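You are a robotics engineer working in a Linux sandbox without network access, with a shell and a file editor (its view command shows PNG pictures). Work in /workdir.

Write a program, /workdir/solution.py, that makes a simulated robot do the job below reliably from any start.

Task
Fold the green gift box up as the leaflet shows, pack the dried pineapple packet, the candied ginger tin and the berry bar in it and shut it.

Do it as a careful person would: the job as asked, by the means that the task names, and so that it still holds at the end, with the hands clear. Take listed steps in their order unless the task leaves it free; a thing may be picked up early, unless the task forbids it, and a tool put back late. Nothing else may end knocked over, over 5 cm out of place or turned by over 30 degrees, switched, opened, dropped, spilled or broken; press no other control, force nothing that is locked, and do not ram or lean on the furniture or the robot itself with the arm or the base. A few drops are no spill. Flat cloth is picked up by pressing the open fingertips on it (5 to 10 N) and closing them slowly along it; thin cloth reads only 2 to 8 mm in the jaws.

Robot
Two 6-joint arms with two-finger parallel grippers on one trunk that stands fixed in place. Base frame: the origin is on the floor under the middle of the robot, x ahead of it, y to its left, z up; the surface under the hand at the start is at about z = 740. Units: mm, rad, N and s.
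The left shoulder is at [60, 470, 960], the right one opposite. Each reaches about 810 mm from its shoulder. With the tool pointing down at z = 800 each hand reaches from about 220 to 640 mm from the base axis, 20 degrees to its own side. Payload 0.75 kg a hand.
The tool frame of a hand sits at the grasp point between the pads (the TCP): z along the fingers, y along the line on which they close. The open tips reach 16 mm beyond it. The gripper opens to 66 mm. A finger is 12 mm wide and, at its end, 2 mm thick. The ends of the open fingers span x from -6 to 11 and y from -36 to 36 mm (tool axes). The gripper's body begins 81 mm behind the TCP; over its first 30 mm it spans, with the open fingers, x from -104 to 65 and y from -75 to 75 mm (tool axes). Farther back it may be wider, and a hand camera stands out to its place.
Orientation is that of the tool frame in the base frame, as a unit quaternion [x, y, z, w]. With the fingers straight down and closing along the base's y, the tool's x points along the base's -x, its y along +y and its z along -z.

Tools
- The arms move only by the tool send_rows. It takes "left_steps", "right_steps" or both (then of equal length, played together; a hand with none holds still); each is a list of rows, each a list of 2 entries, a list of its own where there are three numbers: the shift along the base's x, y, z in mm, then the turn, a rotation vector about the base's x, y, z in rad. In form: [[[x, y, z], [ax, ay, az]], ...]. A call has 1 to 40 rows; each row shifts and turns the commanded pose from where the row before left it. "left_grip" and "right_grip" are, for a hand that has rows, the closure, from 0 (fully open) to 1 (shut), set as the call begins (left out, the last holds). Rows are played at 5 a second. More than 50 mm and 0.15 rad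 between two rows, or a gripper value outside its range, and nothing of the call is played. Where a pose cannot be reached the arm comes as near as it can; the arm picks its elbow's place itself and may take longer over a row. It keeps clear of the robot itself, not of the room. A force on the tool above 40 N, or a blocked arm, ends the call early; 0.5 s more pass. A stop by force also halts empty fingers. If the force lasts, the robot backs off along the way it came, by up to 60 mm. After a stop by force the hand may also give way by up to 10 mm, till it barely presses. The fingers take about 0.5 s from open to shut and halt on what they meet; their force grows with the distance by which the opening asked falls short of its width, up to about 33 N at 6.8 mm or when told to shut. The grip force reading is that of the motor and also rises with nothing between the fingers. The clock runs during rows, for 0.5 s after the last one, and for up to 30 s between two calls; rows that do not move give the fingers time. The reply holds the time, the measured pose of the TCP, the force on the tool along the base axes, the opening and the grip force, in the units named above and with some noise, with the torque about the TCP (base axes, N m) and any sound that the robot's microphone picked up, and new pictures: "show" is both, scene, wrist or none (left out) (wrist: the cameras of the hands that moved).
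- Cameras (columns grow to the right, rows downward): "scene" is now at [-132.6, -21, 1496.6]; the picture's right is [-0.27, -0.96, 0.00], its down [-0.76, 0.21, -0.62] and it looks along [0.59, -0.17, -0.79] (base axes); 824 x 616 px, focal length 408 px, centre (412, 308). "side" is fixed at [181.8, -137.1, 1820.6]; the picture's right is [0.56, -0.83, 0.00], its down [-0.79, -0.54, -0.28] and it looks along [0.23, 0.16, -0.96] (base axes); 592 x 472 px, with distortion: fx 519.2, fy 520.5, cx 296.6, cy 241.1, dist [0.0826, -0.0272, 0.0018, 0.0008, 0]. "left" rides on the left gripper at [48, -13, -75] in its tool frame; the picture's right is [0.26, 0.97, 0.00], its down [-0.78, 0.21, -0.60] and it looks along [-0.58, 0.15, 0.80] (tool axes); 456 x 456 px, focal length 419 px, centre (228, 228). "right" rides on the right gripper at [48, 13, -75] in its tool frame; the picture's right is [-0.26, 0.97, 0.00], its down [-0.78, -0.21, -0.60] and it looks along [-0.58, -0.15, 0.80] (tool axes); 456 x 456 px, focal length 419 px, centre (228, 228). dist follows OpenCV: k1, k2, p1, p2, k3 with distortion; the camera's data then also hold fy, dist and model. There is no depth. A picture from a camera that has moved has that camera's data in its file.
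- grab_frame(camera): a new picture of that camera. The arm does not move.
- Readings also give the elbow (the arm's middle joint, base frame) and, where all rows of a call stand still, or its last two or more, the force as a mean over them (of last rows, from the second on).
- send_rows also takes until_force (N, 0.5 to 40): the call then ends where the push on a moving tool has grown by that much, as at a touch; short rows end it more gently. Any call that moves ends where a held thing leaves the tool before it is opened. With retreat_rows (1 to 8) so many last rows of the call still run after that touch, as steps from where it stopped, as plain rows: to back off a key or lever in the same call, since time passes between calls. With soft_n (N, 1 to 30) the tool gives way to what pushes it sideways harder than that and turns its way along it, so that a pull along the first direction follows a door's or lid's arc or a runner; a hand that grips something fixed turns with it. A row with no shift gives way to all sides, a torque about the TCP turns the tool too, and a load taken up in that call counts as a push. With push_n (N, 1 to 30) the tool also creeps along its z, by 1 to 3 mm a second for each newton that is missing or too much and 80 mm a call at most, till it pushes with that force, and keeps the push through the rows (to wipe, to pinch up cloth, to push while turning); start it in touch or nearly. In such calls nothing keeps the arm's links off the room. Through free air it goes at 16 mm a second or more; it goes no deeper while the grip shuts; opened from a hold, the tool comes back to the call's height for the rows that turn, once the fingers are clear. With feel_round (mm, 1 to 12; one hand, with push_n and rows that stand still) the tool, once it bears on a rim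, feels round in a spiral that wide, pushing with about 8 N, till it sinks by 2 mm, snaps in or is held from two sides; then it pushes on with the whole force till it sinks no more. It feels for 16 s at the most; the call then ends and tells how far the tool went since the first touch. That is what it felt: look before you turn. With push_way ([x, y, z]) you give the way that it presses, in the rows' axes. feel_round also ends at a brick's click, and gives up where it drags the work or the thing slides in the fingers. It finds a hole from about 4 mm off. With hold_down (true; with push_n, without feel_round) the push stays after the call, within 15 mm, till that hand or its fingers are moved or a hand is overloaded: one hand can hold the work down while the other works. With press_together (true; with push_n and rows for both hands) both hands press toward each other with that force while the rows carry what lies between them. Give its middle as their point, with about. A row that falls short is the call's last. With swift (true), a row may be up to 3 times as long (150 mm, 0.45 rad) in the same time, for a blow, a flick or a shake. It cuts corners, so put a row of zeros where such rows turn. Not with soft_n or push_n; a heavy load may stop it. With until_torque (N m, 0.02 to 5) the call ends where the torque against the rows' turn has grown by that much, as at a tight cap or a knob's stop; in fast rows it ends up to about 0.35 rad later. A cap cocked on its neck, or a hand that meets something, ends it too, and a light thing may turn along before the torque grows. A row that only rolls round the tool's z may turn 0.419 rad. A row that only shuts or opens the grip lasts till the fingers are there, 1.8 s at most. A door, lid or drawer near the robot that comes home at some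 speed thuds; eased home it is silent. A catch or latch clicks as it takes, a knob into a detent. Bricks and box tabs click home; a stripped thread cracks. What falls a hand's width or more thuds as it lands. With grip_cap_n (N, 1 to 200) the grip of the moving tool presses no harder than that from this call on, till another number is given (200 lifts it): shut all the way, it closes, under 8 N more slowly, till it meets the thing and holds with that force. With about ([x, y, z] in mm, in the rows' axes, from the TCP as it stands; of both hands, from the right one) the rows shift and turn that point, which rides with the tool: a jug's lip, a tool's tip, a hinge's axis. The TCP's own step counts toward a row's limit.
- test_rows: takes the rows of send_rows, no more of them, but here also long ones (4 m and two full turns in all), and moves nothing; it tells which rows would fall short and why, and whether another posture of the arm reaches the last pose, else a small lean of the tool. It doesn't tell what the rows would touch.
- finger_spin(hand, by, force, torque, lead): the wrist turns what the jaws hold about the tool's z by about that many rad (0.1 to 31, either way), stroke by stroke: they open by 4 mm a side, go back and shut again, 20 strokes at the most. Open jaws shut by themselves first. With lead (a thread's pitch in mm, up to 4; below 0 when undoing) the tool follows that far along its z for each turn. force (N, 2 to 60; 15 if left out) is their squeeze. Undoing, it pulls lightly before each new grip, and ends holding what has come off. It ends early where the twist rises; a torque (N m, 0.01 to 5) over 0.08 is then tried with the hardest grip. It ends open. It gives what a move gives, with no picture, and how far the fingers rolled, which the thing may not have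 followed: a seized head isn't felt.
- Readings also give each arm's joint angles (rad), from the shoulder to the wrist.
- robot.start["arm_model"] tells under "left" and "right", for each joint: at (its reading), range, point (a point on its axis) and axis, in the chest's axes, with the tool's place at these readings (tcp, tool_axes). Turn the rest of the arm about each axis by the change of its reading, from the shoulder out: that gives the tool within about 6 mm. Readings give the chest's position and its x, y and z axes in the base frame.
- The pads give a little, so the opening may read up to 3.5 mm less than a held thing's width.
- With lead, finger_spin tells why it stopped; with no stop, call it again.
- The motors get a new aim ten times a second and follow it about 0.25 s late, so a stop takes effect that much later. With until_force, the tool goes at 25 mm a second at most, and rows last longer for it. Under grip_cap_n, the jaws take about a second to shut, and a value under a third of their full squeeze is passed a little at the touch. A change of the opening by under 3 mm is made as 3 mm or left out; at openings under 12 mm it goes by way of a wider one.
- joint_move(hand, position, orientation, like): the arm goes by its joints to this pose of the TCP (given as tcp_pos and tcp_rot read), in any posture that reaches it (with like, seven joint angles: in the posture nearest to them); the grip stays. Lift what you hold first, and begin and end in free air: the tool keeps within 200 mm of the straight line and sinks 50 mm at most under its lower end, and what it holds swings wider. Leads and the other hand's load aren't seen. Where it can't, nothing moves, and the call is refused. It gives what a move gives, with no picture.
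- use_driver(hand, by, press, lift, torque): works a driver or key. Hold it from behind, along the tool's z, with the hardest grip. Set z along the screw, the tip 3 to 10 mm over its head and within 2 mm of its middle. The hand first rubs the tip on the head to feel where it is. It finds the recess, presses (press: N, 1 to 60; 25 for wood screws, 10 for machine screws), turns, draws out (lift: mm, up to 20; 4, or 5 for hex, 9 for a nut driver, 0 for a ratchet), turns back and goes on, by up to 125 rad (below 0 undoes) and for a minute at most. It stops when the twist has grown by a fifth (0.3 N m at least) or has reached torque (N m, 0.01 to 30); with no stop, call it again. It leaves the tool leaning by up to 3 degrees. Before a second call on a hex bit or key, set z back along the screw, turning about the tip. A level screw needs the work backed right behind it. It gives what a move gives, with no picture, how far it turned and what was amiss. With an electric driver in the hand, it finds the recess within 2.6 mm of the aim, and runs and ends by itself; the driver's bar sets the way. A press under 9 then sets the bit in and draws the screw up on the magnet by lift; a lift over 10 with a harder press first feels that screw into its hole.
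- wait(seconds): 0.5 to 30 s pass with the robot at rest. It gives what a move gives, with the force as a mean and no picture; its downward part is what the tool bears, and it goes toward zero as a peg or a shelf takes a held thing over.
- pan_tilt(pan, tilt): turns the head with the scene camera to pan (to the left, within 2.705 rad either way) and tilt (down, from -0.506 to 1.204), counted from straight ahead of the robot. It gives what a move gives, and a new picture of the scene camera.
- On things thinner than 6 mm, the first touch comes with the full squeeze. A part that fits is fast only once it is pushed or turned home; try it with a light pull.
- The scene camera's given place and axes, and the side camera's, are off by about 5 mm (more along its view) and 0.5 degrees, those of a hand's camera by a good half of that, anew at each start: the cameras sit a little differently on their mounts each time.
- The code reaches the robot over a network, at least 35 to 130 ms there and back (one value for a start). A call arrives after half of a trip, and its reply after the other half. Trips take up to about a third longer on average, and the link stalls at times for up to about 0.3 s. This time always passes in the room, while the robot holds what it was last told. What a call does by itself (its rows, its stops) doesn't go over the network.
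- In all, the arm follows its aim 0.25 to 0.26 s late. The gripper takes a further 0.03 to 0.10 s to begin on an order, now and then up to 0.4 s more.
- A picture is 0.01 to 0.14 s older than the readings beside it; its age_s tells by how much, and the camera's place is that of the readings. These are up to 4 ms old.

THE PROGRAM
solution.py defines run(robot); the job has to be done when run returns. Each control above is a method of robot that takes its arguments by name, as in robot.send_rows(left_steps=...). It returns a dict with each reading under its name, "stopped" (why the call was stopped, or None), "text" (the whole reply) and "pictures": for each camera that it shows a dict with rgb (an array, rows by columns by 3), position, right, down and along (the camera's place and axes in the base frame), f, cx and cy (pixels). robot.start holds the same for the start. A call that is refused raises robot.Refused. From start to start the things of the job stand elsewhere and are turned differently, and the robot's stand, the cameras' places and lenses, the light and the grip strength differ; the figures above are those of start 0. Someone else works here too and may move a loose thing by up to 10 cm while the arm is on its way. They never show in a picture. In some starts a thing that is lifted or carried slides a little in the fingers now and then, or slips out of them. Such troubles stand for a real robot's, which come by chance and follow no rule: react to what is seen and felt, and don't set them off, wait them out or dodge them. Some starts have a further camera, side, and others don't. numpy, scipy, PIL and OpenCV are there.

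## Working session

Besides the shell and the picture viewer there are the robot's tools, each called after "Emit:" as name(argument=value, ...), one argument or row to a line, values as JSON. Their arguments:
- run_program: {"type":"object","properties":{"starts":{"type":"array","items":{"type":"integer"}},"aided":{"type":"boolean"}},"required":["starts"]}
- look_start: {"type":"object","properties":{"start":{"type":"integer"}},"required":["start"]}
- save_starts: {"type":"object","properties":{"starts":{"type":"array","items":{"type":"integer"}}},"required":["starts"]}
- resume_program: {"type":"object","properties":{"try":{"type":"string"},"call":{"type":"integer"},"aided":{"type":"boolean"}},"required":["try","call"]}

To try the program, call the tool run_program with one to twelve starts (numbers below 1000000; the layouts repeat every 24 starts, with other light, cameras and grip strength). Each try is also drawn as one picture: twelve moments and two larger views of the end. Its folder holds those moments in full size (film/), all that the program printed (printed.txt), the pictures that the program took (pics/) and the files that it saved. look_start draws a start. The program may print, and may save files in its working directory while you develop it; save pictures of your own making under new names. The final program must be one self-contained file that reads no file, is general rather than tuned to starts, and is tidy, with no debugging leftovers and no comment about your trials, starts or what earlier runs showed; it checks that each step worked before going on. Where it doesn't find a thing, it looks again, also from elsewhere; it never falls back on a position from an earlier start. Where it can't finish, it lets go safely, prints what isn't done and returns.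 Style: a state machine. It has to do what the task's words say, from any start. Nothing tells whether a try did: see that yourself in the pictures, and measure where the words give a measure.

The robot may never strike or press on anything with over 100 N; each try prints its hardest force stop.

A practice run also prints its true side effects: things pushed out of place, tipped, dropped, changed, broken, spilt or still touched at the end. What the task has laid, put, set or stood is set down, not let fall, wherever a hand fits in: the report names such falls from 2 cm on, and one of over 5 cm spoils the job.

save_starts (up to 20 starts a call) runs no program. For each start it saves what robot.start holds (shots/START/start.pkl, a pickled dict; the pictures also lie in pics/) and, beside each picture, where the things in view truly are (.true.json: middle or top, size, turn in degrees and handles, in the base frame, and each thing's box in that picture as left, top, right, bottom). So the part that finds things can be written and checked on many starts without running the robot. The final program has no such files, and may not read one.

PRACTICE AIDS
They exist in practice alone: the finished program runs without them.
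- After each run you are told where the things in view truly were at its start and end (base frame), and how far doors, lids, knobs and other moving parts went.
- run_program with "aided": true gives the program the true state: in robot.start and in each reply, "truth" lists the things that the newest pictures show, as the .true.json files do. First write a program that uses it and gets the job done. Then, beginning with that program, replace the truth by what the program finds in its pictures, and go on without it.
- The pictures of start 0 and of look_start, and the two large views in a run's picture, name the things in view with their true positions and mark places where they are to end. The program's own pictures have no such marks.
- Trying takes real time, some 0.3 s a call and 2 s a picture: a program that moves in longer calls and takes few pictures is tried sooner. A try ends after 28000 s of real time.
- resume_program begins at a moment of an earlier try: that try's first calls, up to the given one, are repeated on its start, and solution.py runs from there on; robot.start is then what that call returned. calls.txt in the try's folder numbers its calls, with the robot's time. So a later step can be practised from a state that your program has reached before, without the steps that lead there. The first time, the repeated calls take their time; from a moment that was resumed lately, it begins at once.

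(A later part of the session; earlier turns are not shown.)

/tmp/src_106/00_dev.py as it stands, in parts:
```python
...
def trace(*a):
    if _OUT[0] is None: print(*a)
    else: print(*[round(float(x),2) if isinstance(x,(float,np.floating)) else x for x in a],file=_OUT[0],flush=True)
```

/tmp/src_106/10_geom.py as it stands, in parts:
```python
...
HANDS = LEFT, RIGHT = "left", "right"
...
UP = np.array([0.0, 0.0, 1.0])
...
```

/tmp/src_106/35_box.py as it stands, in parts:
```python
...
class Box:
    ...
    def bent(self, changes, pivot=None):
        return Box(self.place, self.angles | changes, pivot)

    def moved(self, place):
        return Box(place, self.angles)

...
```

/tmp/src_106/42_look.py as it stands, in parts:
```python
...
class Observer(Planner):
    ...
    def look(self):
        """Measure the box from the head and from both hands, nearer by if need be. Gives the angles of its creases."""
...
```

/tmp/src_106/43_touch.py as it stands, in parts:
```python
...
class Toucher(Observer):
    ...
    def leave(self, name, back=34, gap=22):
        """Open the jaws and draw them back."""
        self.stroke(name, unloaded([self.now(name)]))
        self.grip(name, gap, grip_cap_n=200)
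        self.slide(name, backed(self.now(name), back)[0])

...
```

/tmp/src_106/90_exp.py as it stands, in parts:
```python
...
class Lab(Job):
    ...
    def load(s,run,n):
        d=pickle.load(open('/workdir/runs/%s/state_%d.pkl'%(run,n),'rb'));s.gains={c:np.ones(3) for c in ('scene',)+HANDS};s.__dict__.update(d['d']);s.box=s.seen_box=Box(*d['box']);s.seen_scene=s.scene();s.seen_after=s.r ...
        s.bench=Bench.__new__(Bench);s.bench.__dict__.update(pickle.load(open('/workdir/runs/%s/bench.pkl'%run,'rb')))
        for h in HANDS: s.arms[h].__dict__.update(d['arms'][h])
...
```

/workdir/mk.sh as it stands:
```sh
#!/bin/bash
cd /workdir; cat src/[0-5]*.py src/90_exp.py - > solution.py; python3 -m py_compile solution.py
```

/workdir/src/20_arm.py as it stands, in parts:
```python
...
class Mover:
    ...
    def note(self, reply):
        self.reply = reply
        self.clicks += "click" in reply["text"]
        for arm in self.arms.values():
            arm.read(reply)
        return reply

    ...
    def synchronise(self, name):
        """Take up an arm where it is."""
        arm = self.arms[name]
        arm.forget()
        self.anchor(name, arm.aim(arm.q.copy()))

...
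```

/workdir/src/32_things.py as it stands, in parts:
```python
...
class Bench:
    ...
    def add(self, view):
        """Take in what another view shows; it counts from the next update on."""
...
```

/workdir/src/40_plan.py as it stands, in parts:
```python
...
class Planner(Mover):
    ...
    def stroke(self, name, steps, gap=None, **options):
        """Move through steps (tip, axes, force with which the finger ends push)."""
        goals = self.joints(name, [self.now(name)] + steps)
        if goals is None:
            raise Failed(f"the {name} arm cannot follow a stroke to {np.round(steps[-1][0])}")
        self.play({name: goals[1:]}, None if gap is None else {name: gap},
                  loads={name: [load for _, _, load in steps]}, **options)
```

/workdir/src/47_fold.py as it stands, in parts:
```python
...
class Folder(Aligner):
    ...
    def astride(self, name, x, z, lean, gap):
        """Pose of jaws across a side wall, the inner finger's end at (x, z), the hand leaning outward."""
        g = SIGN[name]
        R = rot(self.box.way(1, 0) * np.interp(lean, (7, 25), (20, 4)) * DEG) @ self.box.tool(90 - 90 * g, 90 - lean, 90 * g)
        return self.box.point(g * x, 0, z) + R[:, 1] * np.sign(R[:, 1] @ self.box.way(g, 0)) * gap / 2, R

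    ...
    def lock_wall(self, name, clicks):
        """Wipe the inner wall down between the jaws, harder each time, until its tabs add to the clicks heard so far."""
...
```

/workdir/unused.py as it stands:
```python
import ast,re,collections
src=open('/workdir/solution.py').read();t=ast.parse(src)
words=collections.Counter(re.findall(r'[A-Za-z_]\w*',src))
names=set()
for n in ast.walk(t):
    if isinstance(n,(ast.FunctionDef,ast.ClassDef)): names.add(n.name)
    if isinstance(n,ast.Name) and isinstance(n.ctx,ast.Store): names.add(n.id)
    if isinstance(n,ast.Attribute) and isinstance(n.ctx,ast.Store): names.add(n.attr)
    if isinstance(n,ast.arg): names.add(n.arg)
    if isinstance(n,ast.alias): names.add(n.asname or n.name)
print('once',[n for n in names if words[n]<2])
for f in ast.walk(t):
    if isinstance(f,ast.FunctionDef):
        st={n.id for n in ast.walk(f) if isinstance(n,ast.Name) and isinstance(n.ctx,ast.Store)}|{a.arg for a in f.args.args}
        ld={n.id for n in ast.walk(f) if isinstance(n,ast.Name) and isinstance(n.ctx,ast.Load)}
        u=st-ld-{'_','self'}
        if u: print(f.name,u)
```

Emit:
resume_program(
  try="105_start5111",
  call=336,
  aided=true,
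)

```text
start 5111: the program ran to its end; ended at 1137 s after 93 calls; force stops 0; side effects: none; picture: runs/111_start5111/film.png
truly, at the start (base frame, mm): green gift box middle [491.0, -248.0, 741.0], turned -110.0 degrees; dried pineapple packet middle [401.0, 39.0, 753.0], turned -80.0 degrees; green gift box inside top [495.0, -250.0, 742.0], turned -110.0 degrees; candied ginger tin middle [615.0, 87.0, 753.0], turned -91.0 degrees; berry bar middle [494.0, 113.0, 750.0], turned -130.0 degrees; green gift box front wall middle [420.0, -223.0, 741.0], turned to 0.0 degrees (shut 90.0, open 0.0); green gift box left front ear middle [456.0, -124.0, 741.0], turned to -0.0 degrees (shut 90.0, open 0.0); filler cap middle [380.0, 190.0, 749.0], turned -90.0 degrees; green gift box right front ear middle [385.0, -323.0, 741.0], turned to -0.0 degrees (shut 90.0, open 0.0); chard marker middle [465.0, 225.0, 775.0], turned -90.0 degrees; green gift box left outer wall middle [528.0, -144.0, 741.0], turned to -0.0 degrees (shut 90.0, open 0.0); level float middle [375.0, 265.0, 781.0], turned -90.0 degrees; green gift box right outer wall middle [453.0, -353.0, 741.0], turned to -0.0 degrees (shut 90.0, open 0.0); green gift box left wall top middle [537.0, -118.0, 741.0], turned to -0.0 degrees (shut 90.0, open 0.0); kale marker middle [515.0, 225.0, 775.0], turned -90.0 degrees; green gift box right wall top middle [444.0, -379.0, 741.0], turned to -0.0 degrees (shut 90.0, open 0.0)
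truly, at the end (base frame, mm): green gift box middle [391.0, -47.0, 741.0], turned -91.0 degrees; dried pineapple packet middle [327.0, 301.0, 753.0], turned -179.0 degrees; green gift box inside top [395.0, -47.0, 742.0], turned -91.0 degrees; candied ginger tin middle [615.0, 87.0, 753.0], turned -91.0 degrees; berry bar middle [494.0, 114.0, 750.0], turned -130.0 degrees; level float middle [375.0, 265.0, 781.0], turned -90.0 degrees; filler cap middle [380.0, 190.0, 749.0], turned -90.0 degrees; chard marker middle [465.0, 225.0, 775.0], turned -90.0 degrees; green gift box right wall top middle [389.0, -130.0, 791.0], turned to 92.5 degrees (shut 90.0, open 0.0); green gift box right front ear middle [361.0, -130.0, 764.0], turned to 89.4 degrees (shut 90.0, open 0.0); green gift box right outer wall middle [389.0, -133.0, 766.0], turned to 89.5 degrees (shut 90.0, open 0.0); kale marker middle [515.0, 225.0, 775.0], turned -90.0 degrees; green gift box right inner wall middle [390.0, -128.0, 766.0], turned to 86.7 degrees (shut 90.0, open 0.0); green gift box right lid wing middle [487.0, -137.0, 817.0], turned to 55.2 degrees (shut 90.0, open 0.0); green gift box right back ear middle [418.0, -131.0, 764.0], turned to 89.4 degrees (shut 90.0, open 0.0); green gift box left wall top middle [393.0, 37.0, 791.0], turned to 90.5 degrees (shut 90.0, open 0.0)
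truly, parts that move: green gift box front wall turns from 90 (shut) to 0 (open) degrees: 0 at the start, 0 to 148.9 on the way, 90.4 at the end; green gift box left front ear turns from 90 (shut) to 0 (open) degrees: -0 at the start, -17.4 to 151 on the way, 89.4 at the end; green gift box right front ear turns from 90 (shut) to 0 (open) degrees: -0 at the start, -17.4 to 152.4 on the way, 89.4 at the end; green gift box left outer wall turns from 90 (shut) to 0 (open) degrees: -0 at the start, -0.2 to 90.5 on the way, 89.5 at the end; green gift box right outer wall turns from 90 (shut) to 0 (open) degrees: -0 at the start, -0.3 to 90.4 on the way, 89.5 at the end; green gift box left wall top turns from 90 (shut) to 0 (open) degrees: -0 at the start, -0.8 to 102.6 on the way, 90.5 at the end; green gift box right wall top turns from 90 (shut) to 0 (open) degrees: -0 at the start, -0.6 to 102.2 on the way, 92.5 at the end; green gift box right inner wall turns from 90 (shut) to 0 (open) degrees: -0 at the start, -0 to 106.4 on the way, 86.7 at the end
```

```bash
cd /workdir && cut -c1-130 runs/111_start5111/out.txt; grep joint_move runs/111_start5111/calls.txt | tr '\n' '|'; echo; awk '$1>=350' runs/111_start5111/detail.txt | sed "s/~.*//" | cut -c1-120 | head -70
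```

```text
STEP fold_side right call 336
  pinch left left back ear (np.float64(36.49364424930857), (-108, 96, (0.35, -1), 16, -1))
  take left 1.1
   TEXT 357 heard: click
  agreement [1.   0.97 0.97]
LOOK [397. -35.] -91 F=90 B=91 Lid=-79 Tk=5 lFE=90 lBE=91 rFE=90 rBE=90 rW=55 rO=88 rT=90 rI=90 
holder [564. 232.   0.] true [[565.0, 225.0, 775.0]]
STEP crease_side left call 371
  pinch left front (np.float64(32.58560500410685), (-50, -101, (-0.1, 1), 20, 1))
  take left 1.5
  agreement [1.   0.97 0.99]
LOOK [399. -39.] -91 F=92 B=90 Lid=-77 lFE=87 lBE=90 lO=25 rFE=90 rBE=90 rW=54 rO=88 rT=90 rI=90 
STEP fold_side left call 388
  take right 5.7
STEP lift_wall left call 394
   TEXT 411 stopped in row 3 (left hand): the held thing left the tool; the commanded pose is now the measured one
   TEXT 417 heard: click
  agreement [1.   0.96 0.95]
LOOK [396. -42.] -91 F=92 B=90 Lid=-79 lFE=90 lBE=90 lO=88 lT=90 lI=90 rFE=90 rBE=90 rW=54 rO=87 rT=90 rI=90 
ABORT KeyboardInterrupt() 
END calls 428 real 103 cpu 13 MB 226
1 0.8 s joint_move|2 1.7 s joint_move|413 1113.3 s joint_move|414 1114.2 s joint_move|
350 ['sides', 'fold_side', 'squeeze_wall'] r [70.   0.3 23.9] is [71.9 -2.2 23.9] gap 32.1 F [ 3. -2.  1.] 
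351 ['sides', 'fold_side', 'squeeze_wall'] r [74.  -0.  22.7] is [74.6 -2.  23. ] gap 25.2 F [ 2. -2.  1.] 
352 ['sides', 'fold_side', 'squeeze_wall'] r [77.5 -0.  20.7] is [77.4 -0.9 22.2] gap 16.8 F [-3.  2. -0.] 
353 ['sides', 'fold_side', 'squeeze_wall'] r [80.5 -0.  20.7] is [78.7 -1.  22.3] gap 14.5 F [-4.  2.  1.] 
354 ['sides', 'fold_side', 'squeeze_wall'] r [82.5  0.  21.8] is [82.8 -1.7 23.1] gap 9.7 F [-4.  2. -1.] 
355 ['sides', 'fold_side', 'squeeze_wall'] r [82.5 -0.  22.8] is [83.6 -2.5 22.7] gap 9.7 F [-3.  1. -2.] 
356 ['fold_side', 'lock_wall', 'grip'] r [82.5 -0.  22.8] is [85.3 -2.1 22.8] gap 5.9 F [-2.  1. -1.] 
357 ['sides', 'fold_side', 'lock_wall'] r [83.  -0.  13.7] is [85.7 -5.4 10.4] gap 5.9 F [-4.  4. 13.] 
358 ['sides', 'fold_side', 'lock_wall'] r [85.7 -5.4 10.4] is [85.8 -5.3 11. ] gap 5.9 F [-4.  2. -0.] 
359 ['sides', 'fold_side', 'leave'] r [85.7 -5.4 10.4] is [85.9 -5.4 11.1] gap 5.9 F [-4.  2. -0.] 
360 ['fold_side', 'leave', 'grip'] r [85.7 -5.4 10.4] is [85.9 -5.5 11.1] gap 23.7 F [ 0. -0.  0.] 
361 ['fold_side', 'leave', 'slide'] r [ 85.7 -24.2  62.1] is [ 87.6 -24.2  61.7] gap 23.7 F [-3.  2. -2.] 
362 ['sides', 'fold_side', 'leave'] l [-83.   30.6  30.9] is [-80.7  31.   33.3] gap 1.1 F [-0. -1.  0.] 
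363 ['fold_side', 'leave', 'grip'] l [-83.   30.6  30.9] is [-80.7  32.2  34.3] gap 22.1 F [ 1.  0. -2.] 
364 ['fold_side', 'leave', 'slide'] l [-83.   13.7  77.9] is [-82.2  13.5  77.6] gap 22.1 F [ 4.  3. -2.] 
365 ['look', 'park', 'travel'] l [-294.8  -87.2  257.4] is [-293.4  -85.6  255. ] gap 22.1 F [2. 3. 1.] 
366 ['look', 'park', 'travel'] r [263.3 -77.4 259.6] is [263.5 -75.8 259.5] gap 23.7 F [-2.  3.  0.] 
367 ['look', 'look', 'travel'] l [-294.8  -87.2  257.4] is [-294.3  -86.7  254.5] gap 65.7 F [2. 2. 0.] 
368 ['look', 'look', 'travel'] r [263.3 -77.4 259.6] is [264.2 -77.6 259.1] gap 65.5 F [-1.  0. -1.] 
372 ['take', 'reach', 'travel'] l [-48.8 -51.   63.1] is [-48.6 -51.4  61.7] gap 23.9 F [-5. -2.  2.] 
374 ['crease_side', 'take', 'slide'] l [-52.  -50.8  31.2] is [-50.9 -50.3  31.2] gap 23.9 F [0. 0. 2.] 
375 ['crease_side', 'take', 'settle'] l [-52.  -50.8  31.2] is [-53.2 -51.1  29.5] gap 23.9 F [ 6.  3. -3.] 
376 ['crease_side', 'take', 'settle'] l [-52.  -50.8  31.2] is [-52.5 -50.6  31.5] gap 23.9 F [-1. -1. -2.] 
377 ['crease_side', 'take', 'grip'] l [-52.  -50.8  31.2] is [-50.8 -50.9  33.8] gap 1.5 F [-0. -0. -0.] 
378 ['sides', 'crease_side', 'follow'] l [-87.2 -50.8  45.8] is [-85.4 -50.5  47.8] gap 1.5 F [-1.  0.  5.] 
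380 ['sides', 'crease_side', 'follow'] l [-40.5 -49.   -5.1] is [-39.2 -49.6  -4.6] gap 1.7 F [-6. -3.  5.] 
381 ['sides', 'crease_side', 'leave'] l [-52.  -49.   31.2] is [-49.  -46.8  36.8] gap 1.5 F [ 2. -0. -0.] 
382 ['crease_side', 'leave', 'grip'] l [-52.  -49.   31.2] is [-48.9 -46.5  37.2] gap 21.4 F [ 2.  1. -1.] 
383 ['crease_side', 'leave', 'slide'] l [-48.6 -47.2  65. ] is [-47.3 -45.6  63.8] gap 21.4 F [-0.  0. -2.] 
384 ['look', 'park', 'travel'] l [-298.8  -88.   257.4] is [-298.   -87.   255.8] gap 21.4 F [1. 3. 1.] 
385 ['look', 'look', 'travel'] l [-298.8  -88.   257.4] is [-297.6  -87.8  256.4] gap 65.9 F [2. 3. 1.] 
389 ['take', 'reach', 'travel'] r [ 82.6 -13.   67.5] is [ 83.9 -14.1  68.7] gap 23.7 F [ 2. -2.  1.] 
391 ['hold_wall', 'take', 'slide'] r [82.6 -0.  31.8] is [84.4 -0.4 32.4] gap 23.7 F [ 2. -2.  2.] 
392 ['hold_wall', 'take', 'settle'] r [82.6 -0.  31.8] is [82.8  0.2 32.2] gap 23.7 F [ 2. -2.  2.] 
393 ['hold_wall', 'take', 'grip'] r [82.6 -0.  31.8] is [82.4  1.1 32.2] gap 5.7 F [ 3. -2. -0.] 
394 ['sides', 'fold_side', 'hold_wall'] r [82.6 -0.  31.8] is [82.5  1.1 32. ] gap 5.7 F [-1.  2.  9.] 
395 ['lift_wall', 'reach', 'travel'] l [-164.2    1.7   32. ] is [-165.7    2.2   32. ] gap 60.1 F [-1. -2.  1.] 
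396 ['fold_side', 'roll_wall', 'lift_wall'] l [-61.1   1.7  92. ] is [-57.4   0.8  91.3] gap 60.1 F [-4. -3.  0.] 
398 ['fold_side', 'roll_wall', 'lift_wall'] l [-151.    -8.7  105.4] is [-151.    -9.7  105.5] gap 60.1 F [ 2.  3. -2.] 
399 ['roll_wall', 'reach', 'travel'] l [-174.4    0.    54.2] is [-172.8    1.8   55.2] gap 0.0 F [-0.  0.  2.] 
400 ['sides', 'fold_side', 'roll_wall'] l [-85.2  -0.   77.8] is [-82.5   0.4  77.2] gap 0.0 F [-5. -3.  1.] 
401 ['sides', 'fold_side', 'roll_wall'] l [-75.    0.5  49.2] is [-76.6  -0.5  46.7] gap 32.1 F [-3. -3.  3.] 
402 ['sides', 'fold_side', 'roll_wall'] l [-71.9   0.7  26.9] is [-73.   -0.6  24.4] gap 32.1 F [-3. -2.  2.] 
403 ['sides', 'fold_side', 'leave'] r [82.6 -0.  31.8] is [82.7  1.3 32.1] gap 5.7 F [-1.  1. -2.] 
404 ['fold_side', 'leave', 'grip'] r [82.6 -0.  31.8] is [82.3  2.  32.9] gap 21.6 F [-1. -0. -1.] 
405 ['fold_side', 'leave', 'slide'] r [ 82.6 -17.1  78.7] is [ 81.9 -15.1  76. ] gap 21.6 F [-3.  2. -2.] 
406 ['fold_side', 'park', 'travel'] r [255.8 -82.3 259.6] is [257.6 -81.1 258.5] gap 21.6 F [-2.  2.  0.] 
407 ['sides', 'fold_side', 'squeeze_wall'] l [-70.    0.3  23.9] is [-71.8   1.2  21.4] gap 32.3 F [-4. -1.  1.] 
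408 ['sides', 'fold_side', 'squeeze_wall'] l [-74.    0.   22.7] is [-74.3   0.3  21.2] gap 23.5 F [-1. -1.  2.] 
409 ['sides', 'fold_side', 'squeeze_wall'] l [-77.5  -0.3  21.6] is [-76.2  -0.6  21.5] gap 16.8 F [-2. -2.  3.] 
410 ['sides', 'fold_side', 'squeeze_wall'] l [-80.5  -0.2  21.3] is [-78.1  -1.3  21.8] gap 15.5 F [ 5.  2. -0.] 
411 ['sides', 'fold_side', 'squeeze_wall'] l [-82.5  -0.1  22.1] is [-80.9  -0.8  22.4] gap 11.5 F [-2.  0. -0.] 
414 ['sides', 'fold_side', 'squeeze_wall'] l [-82.5  -0.1  22.1] is [-81.5  -1.7  21.8] gap 8.4 F [-4. -2.  4.] 
415 ['sides', 'fold_side', 'squeeze_wall'] l [-82.5   0.   22.8] is [-82.5  -3.6  18.6] gap 7.8 F [ 3.  2. -2.] 
416 ['fold_side', 'lock_wall', 'grip'] l [-82.5   0.   22.8] is [-82.2  -3.3  19. ] gap 5.7 F [ 4.  1. -1.] 
417 ['sides', 'fold_side', 'lock_wall'] l [-83.   -0.   13.7] is [-83.3  -4.8  11.3] gap 5.9 F [ 3.  1. 17.] 
418 ['sides', 'fold_side', 'lock_wall'] l [-83.3  -4.8  11.3] is [-81.4  -4.5  12.9] gap 5.7 F [ 2. -0. -0.] 
419 ['sides', 'fold_side', 'leave'] l [-83.3  -4.8  11.3] is [-81.1  -4.4  13.4] gap 5.7 F [ 1.  0. -0.] 
420 ['fold_side', 'leave', 'grip'] l [-83.3  -4.8  11.3] is [-78.8  -2.7  15.8] gap 23.7 F [ 3.  1. -2.] 
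421 ['fold_side', 'leave', 'slide'] l [-83.3 -23.6  63. ] is [-82.7 -22.4  64.3] gap 23.7 F [ 4.  2. -2.] 
422 ['look', 'park', 'travel'] l [-302.3  -92.1  257.4] is [-303.1  -91.2  254.6] gap 23.7 F [1. 3. 1.] 
423 ['look', 'park', 'travel'] r [255.8 -82.3 259.6] is [256.1 -80.8 261.2] gap 21.6 F [ 0. -1. -2.] 
424 ['look', 'look', 'travel'] l [-302.3  -92.1  257.4] is [-304.3  -91.9  253.7] gap 65.9 F [ 1.  2. -1.] 
425 ['look', 'look', 'travel'] r [255.8 -82.3 259.6] is [255.8 -80.  262.3] gap 65.9 F [ 2. -1. -1.] 
```

```bash
cd /workdir && ./mk.sh <<'E'
def exp(s):
    s.load('105_start5111',336);s.robot.n=353;s.seen_after=None
    s.note(s.robot.start)
    for n in HANDS: s.synchronise(n);trace(n,s.arms[n].anchored)
    s.box=s.box.moved(s.box.place+(0,-3,0)).bent({'back':90.5,'right outer':90,'right top':100,'right inner':80})
    for gap,z in ((8,21),(8,22)): s.stroke(RIGHT,[(*s.astride(RIGHT,86.5-gap,z,0,gap),-2*UP)],gap,rest=2)
    c=s.clicks;s.lock_wall(RIGHT,c);s.leave(RIGHT,55,24);s.leave(LEFT,50)
    s.box=s.box.bent({'right top':88,'right inner':92});s.locked.add(RIGHT)
    s.look();trace([a.anchored for a in s.arms.values()])
E
```

```text
(no output)
```

Emit:
resume_program(
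  try="105_start5111",
  call=353,
  aided=true,
)

```text
start 5111: the program ran to its end; ended at 1025 s after 23 calls; force stops 0; side effects: none; picture: runs/112_start5111/film.png
truly, at the start (base frame, mm): green gift box middle [491.0, -248.0, 741.0], turned -110.0 degrees; dried pineapple packet middle [401.0, 39.0, 753.0], turned -80.0 degrees; green gift box inside top [495.0, -250.0, 742.0], turned -110.0 degrees; candied ginger tin middle [615.0, 87.0, 753.0], turned -91.0 degrees; berry bar middle [494.0, 113.0, 750.0], turned -130.0 degrees; green gift box front wall middle [420.0, -223.0, 741.0], turned to 0.0 degrees (shut 90.0, open 0.0); green gift box left front ear middle [456.0, -124.0, 741.0], turned to -0.0 degrees (shut 90.0, open 0.0); filler cap middle [380.0, 190.0, 749.0], turned -90.0 degrees; green gift box right front ear middle [385.0, -323.0, 741.0], turned to -0.0 degrees (shut 90.0, open 0.0); chard marker middle [465.0, 225.0, 775.0], turned -90.0 degrees; green gift box left outer wall middle [528.0, -144.0, 741.0], turned to -0.0 degrees (shut 90.0, open 0.0); level float middle [375.0, 265.0, 781.0], turned -90.0 degrees; green gift box right outer wall middle [453.0, -353.0, 741.0], turned to -0.0 degrees (shut 90.0, open 0.0); green gift box left wall top middle [537.0, -118.0, 741.0], turned to -0.0 degrees (shut 90.0, open 0.0); kale marker middle [515.0, 225.0, 775.0], turned -90.0 degrees; green gift box right wall top middle [444.0, -379.0, 741.0], turned to -0.0 degrees (shut 90.0, open 0.0)
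truly, at the end (base frame, mm): green gift box middle [386.0, -38.0, 741.0], turned -91.0 degrees; dried pineapple packet middle [327.0, 301.0, 753.0], turned -179.0 degrees; green gift box inside top [390.0, -38.0, 742.0], turned -91.0 degrees; candied ginger tin middle [615.0, 87.0, 753.0], turned -91.0 degrees; berry bar middle [494.0, 113.0, 750.0], turned -130.0 degrees; level float middle [375.0, 265.0, 781.0], turned -90.0 degrees; filler cap middle [380.0, 190.0, 749.0], turned -90.0 degrees; chard marker middle [465.0, 225.0, 775.0], turned -90.0 degrees; green gift box right wall top middle [384.0, -122.0, 791.0], turned to 91.0 degrees (shut 90.0, open 0.0); green gift box left inner wall middle [388.0, 127.0, 742.0], turned to 0.4 degrees (shut 90.0, open 0.0); green gift box right outer wall middle [384.0, -124.0, 766.0], turned to 89.4 degrees (shut 90.0, open 0.0); green gift box right lid wing middle [481.0, -128.0, 817.0], turned to 55.4 degrees (shut 90.0, open 0.0); kale marker middle [515.0, 225.0, 775.0], turned -90.0 degrees; green gift box right inner wall middle [384.0, -119.0, 767.0], turned to 88.2 degrees (shut 90.0, open 0.0); green gift box left wall top middle [388.0, 100.0, 742.0], turned to -0.5 degrees (shut 90.0, open 0.0); green gift box left front ear middle [357.0, 46.0, 765.0], turned to 88.4 degrees (shut 90.0, open 0.0)
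truly, parts that move: green gift box front wall turns from 90 (shut) to 0 (open) degrees: 0 at the start, 0 to 88.1 on the way, 88.1 at the end; green gift box left front ear turns from 90 (shut) to 0 (open) degrees: -0 at the start, -0 to 88.4 on the way, 88.4 at the end; green gift box right front ear turns from 90 (shut) to 0 (open) degrees: -0 at the start, -0 to 89.5 on the way, 89.4 at the end; green gift box left outer wall turns from 90 (shut) to 0 (open) degrees: -0 at the start, -0 to 0.8 on the way, 0.7 at the end; green gift box right outer wall turns from 90 (shut) to 0 (open) degrees: -0 at the start, -0 to 89.7 on the way, 89.4 at the end; green gift box left wall top turns from 90 (shut) to 0 (open) degrees: -0 at the start, -0.5 to -0 on the way, -0.5 at the end; green gift box right wall top turns from 90 (shut) to 0 (open) degrees: -0 at the start, -0 to 91.5 on the way, 91 at the end; green gift box right inner wall turns from 90 (shut) to 0 (open) degrees: 95.5 at the start, 88.2 to 95.5 on the way, 88.2 at the end
```

```bash
cd /workdir && cut -c1-130 runs/112_start5111/out.txt; grep joint_move runs/112_start5111/calls.txt | tr '\n' '|'; echo; cat runs/112_start5111/detail.txt | sed "s/~.*//" | cut -c1-120 | head -70
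```

```text
left False
right False
   TEXT 357 heard: click
  agreement [1.   0.96 0.94]
LOOK [391. -34.] -91 F=90 B=91 Lid=-79 Tk=4 lFE=90 lBE=91 rFE=90 rBE=90 rW=55 rO=88 rT=90 rI=90 
holder [564. 232.   0.] true [[565.0, 225.0, 775.0]]
[True, True]
END calls 373 real 21 cpu 5 MB 224
1 0.8 s joint_move|2 1.7 s joint_move|368 1020.0 s joint_move|369 1020.9 s joint_move|
354 ['_run_module_as_main', '_run_code'] r [82.5 -0.  21.7] is [83.6 -3.1 19.2] gap 9.0 F [-2.  1.  1.] 
355 ['_run_module_as_main', '_run_code'] r [82.5 -0.  22.8] is [85.1 -4.9 18.6] gap 9.0 F [-2.  1. -2.] 
356 ['_run_code', 'lock_wall', 'grip'] r [82.5 -0.  22.8] is [84.9 -3.6 19.7] gap 5.9 F [-2.  1.  0.] 
357 ['_run_module_as_main', '_run_code', 'lock_wall'] r [83.   0.  13.8] is [84.6 -5.5  9.6] gap 5.9 F [-3.  3. 16.] 
358 ['_run_module_as_main', '_run_code', 'lock_wall'] r [84.6 -5.5  9.6] is [84.3 -4.8  9.6] gap 5.9 F [-3.  3. -1.] 
359 ['_run_module_as_main', '_run_code', 'leave'] r [84.6 -5.5  9.6] is [84.2 -4.7  9.7] gap 5.9 F [-2.  2. -1.] 
360 ['_run_code', 'leave', 'grip'] r [84.6 -5.5  9.6] is [84.1 -4.7 10. ] gap 23.7 F [-2.  1. -2.] 
361 ['_run_code', 'leave', 'slide'] r [ 84.6 -24.3  61.2] is [ 86.2 -25.1  58.5] gap 23.7 F [-4.  2. -3.] 
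362 ['_run_module_as_main', '_run_code', 'leave'] l [-86.2  27.4  30.6] is [-85.2  25.8  30.8] gap 1.1 F [ 4.  0. -0.] 
363 ['_run_code', 'leave', 'grip'] l [-86.2  27.4  30.6] is [-85.6  26.8  30.9] gap 22.1 F [ 3.  2. -2.] 
364 ['_run_code', 'leave', 'slide'] l [-86.5  10.8  77.8] is [-87.4   9.7  75.2] gap 22.1 F [ 4.  2. -2.] 
365 ['look', 'park', 'travel'] l [-297.8  -87.2  257.4] is [-297.6  -86.9  252.2] gap 22.1 F [ 2.  2. -0.] 
366 ['look', 'park', 'travel'] r [260.3 -77.4 259.6] is [259.7 -76.7 258. ] gap 23.7 F [-2.  2.  1.] 
369 ['look', 'look', 'travel'] l [-297.8  -87.2  257.4] is [-299.1  -90.9  252.8] gap 65.7 F [ 1.  0. -1.] 
370 ['look', 'look', 'travel'] r [260.3 -77.4 259.6] is [261.2 -78.  258.3] gap 65.9 F [-1.  2. -0.] 
```

```bash
cd /workdir && cat > mine.py <<'E'
import glob,re,collections,sys,numpy as np
lo=int(sys.argv[1]);S=collections.defaultdict(list)
for f in glob.glob('runs/*/detail.txt'):
    d=f.split('/')[1]
    if int(d.split('_')[0])<lo: continue
    for l in open(f):
        m=re.match(r"(\d+) \[(.*?)\] ([lr]) \[(.*?)\] is \[(.*?)\] gap (\S+) F \[(.*?)\]",l)
        if not m: continue
        g,a,F=(np.array(m[k].split(),float) for k in (4,5,7))
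        S[m[2].replace("'",'').replace(' ','')].append((np.linalg.norm(a-g),np.linalg.norm(F),d,int(m[1]),m[3]))
for k,v in sorted(S.items()):
    if 'view_from' in k: continue
    e=np.array([x[0] for x in v]);F=np.array([x[1] for x in v]);me,mF=np.percentile(e,90),np.percentile(F,90)
    o=sorted([x for x in v if (x[0]>me+6 and x[0]<40) or x[1]>mF+8],key=lambda x:-x[0]-x[1])
    o=[x for x in o if x[2] not in('105_start5111',)]
    if o: print(k,len(v),'p90 %.0f/%.0fN'%(me,mF),len(o),' '.join('%s:%d%s(%.0f/%.0fN)'%(x[2].replace('_start','/'),x[3],x[4],x[0],x[1]) for x in o[:4]))
E
python3 mine.py 94; grep -h "ERR" runs/{09[4-9],1[01]?}_*/out.txt 2>/dev/null | sed 's/.*ERR/ERR/' | awk '{print}' | cut -c1-60 | awk '{if ($2*$2+$3*$3>25 || $4*$4>6) print}' | head -20
```

```text
_run_code,free_hands,leave 20 p90 4/10N 2 105/5100:506l(37/34N) 094/119:758r(0/32N)
_run_code,lid,shift_by_wall 40 p90 3/5N 1 094/119:774r(12/4N)
align,calibrate_arm,travel 649 p90 4/7N 2 102/5037:105r(15/4N) 102/5032:130l(12/4N)
align_step,drag_blank,drag 436 p90 7/18N 6 105/5106:101l(28/18N) 105/5106:113l(20/21N) 094/108:49l(16/18N) 110/5110:78r(14/15N)
bend_flap,leave,grip 240 p90 4/5N 1 102/3071:667l(16/1N)
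bend_flap,leave,slide 240 p90 3/5N 1 102/3071:668l(18/4N)
bend_flap,take,slide 120 p90 4/3N 3 102/3071:601r(10/8N) 102/3071:629l(14/1N) 102/3071:659l(13/1N)
crease_side,take,slide 83 p90 4/2N 3 102/3018:397l(14/1N) 094/114:410l(13/1N) 102/3071:396l(11/1N)
fill,pack,put_in 360 p90 4/7N 2 102/3071:534l(11/9N) 102/3071:475l(14/3N)
fold_side,leave,grip 166 p90 5/4N 1 102/3071:437l(12/3N)
fold_side,leave,slide 166 p90 4/5N 2 102/3018:387l(12/6N) 102/3071:438l(12/5N)
fold_side,park,travel 42 p90 3/4N 1 102/3071:426r(10/3N)
fold_tuck,bend_flap,follow 80 p90 4/5N 2 102/3071:663l(13/6N) 102/3071:665l(12/6N)
fold_tuck,bend_flap,leave 80 p90 4/5N 1 102/3071:666l(12/5N)
free_hands,leave,grip 20 p90 7/9N 2 105/5100:507l(37/37N) 094/119:759r(19/33N)
front_and_back,crease_front,follow 80 p90 3/7N 1 094/119:187r(12/7N)
hold_wall,take,grip 289 p90 2/5N 2 094/119:755r(15/5N) 094/119:772r(11/6N)
hold_wall,take,settle 418 p90 3/5N 6 094/119:754r(17/39N) 094/119:753r(18/35N) 094/119:752r(18/25N) 094/119:769r(14/11N)
hold_wall,take,slide 289 p90 3/4N 7 094/119:751r(22/22N) 094/119:768r(22/20N) 102/3071:594l(11/4N) 102/3071:414r(11/3N)
lid,shift_by_wall,hold_wall 42 p90 2/13N 1 094/119:773r(11/14N)
lid,shift_by_wall,leave 42 p90 2/6N 1 105/3005:544r(3/15N)
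lid,shut_lid,hold_rim 42 p90 4/19N 1 094/119:719r(27/2N)
lid,shut_lid,track 504 p90 11/5N 1 094/119:804l(7/16N)
look,look,travel 1671 p90 4/3N 15 102/3071:486l(12/4N) 102/3071:408l(11/4N) 102/3018:408l(11/4N) 094/114:403l(11/4N)
look,park,travel 1761 p90 3/4N 18 102/3071:439l(12/4N) 094/114:401l(11/4N) 102/3071:672l(12/3N) 102/3018:388l(12/4N)
make_room,pick,settle 63 p90 3/8N 1 094/114:45l(11/4N)
put_in,reach,travel 135 p90 13/8N 5 105/5106:503l(39/1N) 094/108:486l(28/1N) 102/3036:469l(26/1N) 105/5100:483l(26/1N)
reseat,put_in,pick 3 p90 30/31N 1 105/5100:505l(37/38N)
roll_wall,reach,travel 82 p90 4/2N 4 102/5038:418l(15/21N) 102/3018:418l(16/2N) 102/3071:419l(13/2N) 094/114:432l(14/1N)
see_packed,park,travel 127 p90 3/4N 3 102/3071:521l(11/2N) 102/3071:491l(11/2N) 102/3071:549l(11/2N)
set_down,reach,travel 66 p90 4/5N 2 102/5038:46l(31/1N) 094/106:66l(10/5N)
shut_lid,reach,travel 42 p90 4/6N 1 102/3071:685l(13/3N)
sides,crease_side,follow 166 p90 3/8N 1 102/3071:401l(11/3N)
sides,fold_side,leave 166 p90 4/4N 1 102/3071:436l(11/4N)
sides,fold_side,lock_wall 175 p90 9/17N 1 105/5094:455r(9/26N)
sides,fold_side,roll_wall 249 p90 6/5N 3 102/3018:419l(13/4N) 102/3071:420l(13/4N) 094/114:433l(13/4N)
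sides,fold_side,squeeze_wall 588 p90 5/5N 4 094/114:444l(14/5N) 102/3018:430l(13/5N) 102/3071:431l(12/6N) 102/3071:428l(11/4N)
survey,calibrate_arm,travel 955 p90 3/7N 2 102/5033:9l(16/5N) 102/5037:15l(11/4N)
take,reach,travel 812 p90 4/6N 12 102/3071:627l(12/6N) 102/3071:657l(13/5N) 094/114:408l(12/5N) 102/3018:395l(12/4N)
```

```bash
cd /workdir && python3 fin.py && python3 unused.py; wc solution.py; cp solution.py /tmp/solution_113.py; rm -rf /tmp/src_113; cp -r src /tmp/src_113; diff /tmp/solution_106.py solution.py
```

```text
once []
add {'level'}
  2687  17100 138151 solution.py
196a197
>         self.anchored = False          # whether that command is known, and not just estimated
314,315c315,316
<         """After a stop the command is the measured pose, as near as the last reading tells it."""
<         self.command, self.goal, self.strained = self.q.copy(), self.q.copy(), self.q.copy()
---
>         """After a stop the command is the one that holds the arm where it is, as near as the last reading tells it."""
>         self.command, self.goal, self.strained = self.q + self.slack(self.q)[0], self.q.copy(), self.q.copy()
316a318
>         self.anchored = False
334a337,344
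>     def anchor(self, name, command):
>         """Give an absolute command, so that rows start from a known one. It is refused close to the other hand."""
>         arm, (p, R) = self.arms[name], forward(name, command)
>         with contextlib.suppress(self.robot.Refused):
>             self.note(self.robot.joint_move(hand=name, position=p.tolist(),
>                                             orientation=Rotation.from_matrix(R).as_quat().tolist()))
>             arm.command, arm.anchored = command, True
> 
336c346
<         """Give the arm an absolute command that keeps it where it is, so that rows start from a known one."""
---
>         """Take up an arm where it is."""
339,346c349
<         command = arm.aim(arm.q.copy())
<         p, R = forward(name, command)
<         try:
<             self.note(self.robot.joint_move(hand=name, position=p.tolist(),
<                                             orientation=Rotation.from_matrix(R).as_quat().tolist()))
<             arm.command = command
<         except self.robot.Refused:
<             pass
---
>         self.anchor(name, arm.aim(arm.q.copy()))
804,805c807
<         profile = np.log(np.median(self.mapped(scene, scene.image[..., 0], 0)[40:180], axis=0) + 10)
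<         self.near_edge = self.cells[0, 1 + np.argmax(profile[2:40] - profile[:38]), 0]
---
>         self.near_edge = self.find_edge(scene)
813a816,821
>     def find_edge(self, scene):
>         """Where the table's top begins: behind the last dark strip, since a bright shelf may show beneath the top."""
>         brightness = np.log(np.percentile(self.mapped(scene, scene.image[..., 0], 0)[40:180, :40], 80, axis=0) + 10)
>         dark = np.flatnonzero(brightness < np.percentile(brightness, 85) - 0.4)
>         return self.CORNER[0] + self.CELL * (dark.max(initial=0) + 0.5)
> 
1267a1276,1278
>         for name in names:
>             if not self.arms[name].anchored:
>                 self.anchor(name, self.arms[name].command)
2176a2188,2189
>         if self.box.local(self.arms[name].tip())[2] > 44:
>             raise Failed(f"the {name} jaws did not get astride of the side wall")
```

Emit:
run_program(
  starts=[6036,6037,6038,6039,6040,6041,6042,6043,6044,6045,6046,6047],
)

```text
start 6036: the program ran to its end; ended at 1609 s after 664 calls; force stops 0; side effects: none; picture: runs/113_start6036/film.png
truly, at the start (base frame, mm): green gift box middle [368.0, 4.0, 741.0], turned -112.0 degrees; dried pineapple packet middle [271.0, 241.0, 753.0], turned 171.0 degrees; green gift box inside top [371.0, 3.0, 742.0], turned -112.0 degrees; candied ginger tin middle [461.0, 250.0, 753.0], turned 5.0 degrees; berry bar middle [565.0, 259.0, 750.0], turned 122.0 degrees; green gift box front wall middle [297.0, 32.0, 741.0], turned to 0.0 degrees (shut 90.0, open 0.0); green gift box right front ear middle [259.0, -66.0, 741.0], turned to -0.0 degrees (shut 90.0, open 0.0); lamp post middle [531.0, 348.0, 835.0], turned -90.0 degrees; chard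 marker middle [365.0, 375.0, 775.0], turned -90.0 degrees; green gift box right outer wall middle [326.0, -99.0, 741.0], turned to -0.0 degrees (shut 90.0, open 0.0); lamp post middle [531.0, 402.0, 835.0], turned -90.0 degrees; kale marker middle [415.0, 375.0, 775.0], turned -90.0 degrees; green gift box right wall top middle [316.0, -124.0, 741.0], turned to -0.0 degrees (shut 90.0, open 0.0); green gift box right inner wall middle [306.0, -149.0, 741.0], turned to -0.0 degrees (shut 90.0, open 0.0); basil marker middle [465.0, 375.0, 775.0], turned -90.0 degrees; green gift box back wall middle [438.0, -24.0, 741.0], turned to -0.0 degrees (shut 90.0, open 0.0)
truly, at the end (base frame, mm): green gift box middle [368.0, 37.0, 741.0], turned -91.0 degrees; dried pineapple packet middle [368.0, 29.0, 755.0], turned 90.0 degrees; green gift box inside top [372.0, 37.0, 742.0], turned -91.0 degrees; candied ginger tin middle [370.0, -12.0, 755.0], turned -83.0 degrees; berry bar middle [367.0, 73.0, 752.0], turned -91.0 degrees; chard marker middle [365.0, 375.0, 775.0], turned -90.0 degrees; filler cap middle [280.0, 340.0, 749.0], turned -90.0 degrees; green gift box left wall top middle [370.0, 120.0, 791.0], turned to 93.6 degrees (shut 90.0, open 0.0); kale marker middle [415.0, 375.0, 775.0], turned -90.0 degrees; green gift box left front ear middle [340.0, 121.0, 765.0], turned to 89.4 degrees (shut 90.0, open 0.0); green gift box left outer wall middle [370.0, 123.0, 766.0], turned to 89.5 degrees (shut 90.0, open 0.0); green gift box left lid wing middle [369.0, 114.0, 771.0], turned to 88.8 degrees (shut 90.0, open 0.0); lamp post middle [531.0, 348.0, 835.0], turned -90.0 degrees; level float middle [275.0, 415.0, 781.0], turned -90.0 degrees; green gift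 box left inner wall middle [370.0, 117.0, 766.0], turned to 85.6 degrees (shut 90.0, open 0.0); basil marker middle [465.0, 375.0, 775.0], turned -90.0 degrees
truly, parts that move: green gift box front wall turns from 90 (shut) to 0 (open) degrees: 0 at the start, 0 to 150.9 on the way, 89.3 at the end; green gift box right front ear turns from 90 (shut) to 0 (open) degrees: -0 at the start, -23 to 150.8 on the way, 89.4 at the end; green gift box right outer wall turns from 90 (shut) to 0 (open) degrees: -0 at the start, -1.3 to 90.5 on the way, 89.5 at the end; green gift box right wall top turns from 90 (shut) to 0 (open) degrees: -0 at the start, -0.5 to 100.9 on the way, 95.9 at the end; green gift box right inner wall turns from 90 (shut) to 0 (open) degrees: -0 at the start, -0 to 97.7 on the way, 83.2 at the end; green gift box back wall turns from 90 (shut) to 0 (open) degrees: -0 at the start, -3.3 to 139.7 on the way, 90.9 at the end; green gift box left front ear turns from 90 (shut) to 0 (open) degrees: -0 at the start, -23 to 151.6 on the way, 89.4 at the end; green gift box left inner wall turns from 90 (shut) to 0 (open) degrees: -0 at the start, -0 to 93.9 on the way, 85.6 at the end
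Trouble while trying to pack the goods: a move fell short: stopped in row 5 (left hand): the held thing left the tool; the commanded pose is now the measured one
Done: the box is folded, packed and shut

start 6037: the program ran to its end; ended at 1721 s after 698 calls; force stops 0; side effects: none; picture: runs/113_start6037/film.png
truly, at the start (base frame, mm): green gift box middle [369.0, -69.0, 741.0], turned -118.0 degrees; dried pineapple packet middle [332.0, 263.0, 753.0], turned 144.0 degrees; green gift box inside top [372.0, -71.0, 742.0], turned -118.0 degrees; candied ginger tin middle [323.0, 142.0, 753.0], turned 168.0 degrees; berry bar middle [585.0, 87.0, 750.0], turned -156.0 degrees; lamp post middle [531.0, 348.0, 835.0], turned -90.0 degrees; chard marker middle [365.0, 375.0, 775.0], turned -90.0 degrees; kale marker middle [415.0, 375.0, 775.0], turned -90.0 degrees; lamp post middle [531.0, 402.0, 835.0], turned -90.0 degrees; basil marker middle [465.0, 375.0, 775.0], turned -90.0 degrees; filler cap middle [280.0, 340.0, 749.0], turned -90.0 degrees; parts holder middle [450.0, 375.0, 758.0], turned -90.0 degrees; green gift box left inner wall middle [446.0, 77.0, 741.0], turned to -0.0 degrees (shut 90.0, open 0.0); green gift box right outer wall middle [317.0, -167.0, 741.0], turned to -0.0 degrees (shut 90.0, open 0.0); green gift box left front ear middle [352.0, 59.0, 741.0], turned to -0.0 degrees (shut 90.0, open 0.0); level float middle [275.0, 415.0, 781.0], turned -90.0 degrees
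truly, at the end (base frame, mm): green gift box middle [364.0, 25.0, 741.0], turned -90.0 degrees; dried pineapple packet middle [362.0, 20.0, 755.0], turned 92.0 degrees; green gift box inside top [368.0, 25.0, 742.0], turned -90.0 degrees; candied ginger tin middle [363.0, -22.0, 755.0], turned 50.0 degrees; berry bar middle [362.0, 65.0, 752.0], turned -89.0 degrees; chard marker middle [365.0, 375.0, 775.0], turned -90.0 degrees; filler cap middle [280.0, 340.0, 749.0], turned -90.0 degrees; green gift box left wall top middle [363.0, 109.0, 791.0], turned to 91.2 degrees (shut 90.0, open 0.0); kale marker middle [415.0, 375.0, 775.0], turned -90.0 degrees; lamp post middle [531.0, 348.0, 835.0], turned -90.0 degrees; green gift box left front ear middle [334.0, 109.0, 765.0], turned to 89.4 degrees (shut 90.0, open 0.0); level float middle [275.0, 415.0, 781.0], turned -90.0 degrees; green gift box left outer wall middle [363.0, 111.0, 766.0], turned to 89.5 degrees (shut 90.0, open 0.0); green gift box left lid wing middle [362.0, 103.0, 771.0], turned to 88.8 degrees (shut 90.0, open 0.0); green gift box left inner wall middle [363.0, 106.0, 767.0], turned to 88.0 degrees (shut 90.0, open 0.0); basil marker middle [465.0, 375.0, 775.0], turned -90.0 degrees
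truly, parts that move: green gift box left inner wall turns from 90 (shut) to 0 (open) degrees: -0 at the start, -0 to 99.4 on the way, 88 at the end; green gift box right outer wall turns from 90 (shut) to 0 (open) degrees: -0 at the start, -2.8 to 90.6 on the way, 89.5 at the end; green gift box left front ear turns from 90 (shut) to 0 (open) degrees: -0 at the start, -24.6 to 151.2 on the way, 89.4 at the end; green gift box right wall top turns from 90 (shut) to 0 (open) degrees: -0 at the start, -0.4 to 102.7 on the way, 95.7 at the end; green gift box right front ear turns from 90 (shut) to 0 (open) degrees: -0 at the start, -24.6 to 152.3 on the way, 89.4 at the end; green gift box right back ear turns from 90 (shut) to 0 (open) degrees: 0 at the start, -14.4 to 151.8 on the way, 89.5 at the end; green gift box right inner wall turns from 90 (shut) to 0 (open) degrees: -0 at the start, -0 to 104.3 on the way, 83.5 at the end; green gift box left wall top turns from 90 (shut) to 0 (open) degrees: -0 at the start, -0.7 to 100.9 on the way, 91.2 at the end
Done: the box is folded, packed and shut

start 6038: the program ran to its end; ended at 1791 s after 720 calls; force stops 0; side effects: none; picture: runs/113_start6038/film.png
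truly, at the start (base frame, mm): green gift box middle [354.0, -107.0, 741.0], turned 172.0 degrees; dried pineapple packet middle [347.0, 208.0, 753.0], turned -68.0 degrees; green gift box inside top [353.0, -111.0, 742.0], turned 172.0 degrees; candied ginger tin middle [567.0, 165.0, 753.0], turned 5.0 degrees; berry bar middle [321.0, 80.0, 750.0], turned 168.0 degrees; lamp post middle [531.0, 298.0, 835.0], turned -90.0 degrees; chard marker middle [365.0, 325.0, 775.0], turned -90.0 degrees; kale marker middle [415.0, 325.0, 775.0], turned -90.0 degrees; basil marker middle [465.0, 325.0, 775.0], turned -90.0 degrees; lamp post middle [531.0, 352.0, 835.0], turned -90.0 degrees; filler cap middle [280.0, 290.0, 749.0], turned -90.0 degrees; parts holder middle [450.0, 325.0, 758.0], turned -90.0 degrees; level float middle [275.0, 365.0, 781.0], turned -90.0 degrees; green gift box right outer wall middle [244.0, -91.0, 741.0], turned to -0.0 degrees (shut 90.0, open 0.0); green gift box right back ear middle [239.0, -165.0, 741.0], turned to 0.0 degrees (shut 90.0, open 0.0); green gift box right wall top middle [217.0, -87.0, 741.0], turned to -0.0 degrees (shut 90.0, open 0.0)
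truly, at the end (base frame, mm): green gift box middle [358.0, 31.0, 741.0], turned -88.0 degrees; dried pineapple packet middle [359.0, 27.0, 755.0], turned 92.0 degrees; green gift box inside top [362.0, 31.0, 742.0], turned -88.0 degrees; candied ginger tin middle [363.0, -15.0, 755.0], turned 141.0 degrees; berry bar middle [357.0, 75.0, 752.0], turned 93.0 degrees; chard marker middle [365.0, 325.0, 775.0], turned -90.0 degrees; filler cap middle [280.0, 290.0, 749.0], turned -90.0 degrees; green gift box left wall top middle [355.0, 115.0, 791.0], turned to 93.4 degrees (shut 90.0, open 0.0); kale marker middle [415.0, 325.0, 775.0], turned -90.0 degrees; level float middle [275.0, 365.0, 781.0], turned -90.0 degrees; green gift box left front ear middle [326.0, 114.0, 765.0], turned to 89.4 degrees (shut 90.0, open 0.0); lamp post middle [531.0, 298.0, 835.0], turned -90.0 degrees; green gift box left outer wall middle [355.0, 117.0, 766.0], turned to 89.5 degrees (shut 90.0, open 0.0); green gift box left lid wing middle [355.0, 109.0, 771.0], turned to 88.8 degrees (shut 90.0, open 0.0); green gift box left inner wall middle [355.0, 112.0, 766.0], turned to 85.8 degrees (shut 90.0, open 0.0); basil marker middle [465.0, 325.0, 775.0], turned -90.0 degrees
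truly, parts that move: green gift box right outer wall turns from 90 (shut) to 0 (open) degrees: -0 at the start, -4.1 to 90.5 on the way, 89.5 at the end; green gift box right back ear turns from 90 (shut) to 0 (open) degrees: 0 at the start, -25.4 to 151.6 on the way, 89.4 at the end; green gift box right wall top turns from 90 (shut) to 0 (open) degrees: -0 at the start, -0.4 to 103.3 on the way, 95.3 at the end; green gift box tuck flap turns from 90 (shut) to 0 (open) degrees: -0 at the start, -22.1 to 125.4 on the way, 88 at the end; green gift box lid turns from 90 (shut) to 0 (open) degrees: -0 at the start, -86.1 to 91.5 on the way, 91.5 at the end; green gift box right lid wing turns from 90 (shut) to 0 (open) degrees: 0 at the start, 0 to 148.3 on the way, 88.4 at the end; green gift box left lid wing turns from 90 (shut) to 0 (open) degrees: 0 at the start, -2.3 to 147.4 on the way, 88.8 at the end; green gift box right front ear turns from 90 (shut) to 0 (open) degrees: -0 at the start, -18.5 to 153.2 on the way, 89.4 at the end
Done: the box is folded, packed and shut

start 6039: the program ran to its end; ended at 1825 s after 740 calls; force stops 0; side effects: none; picture: runs/113_start6039/film.png
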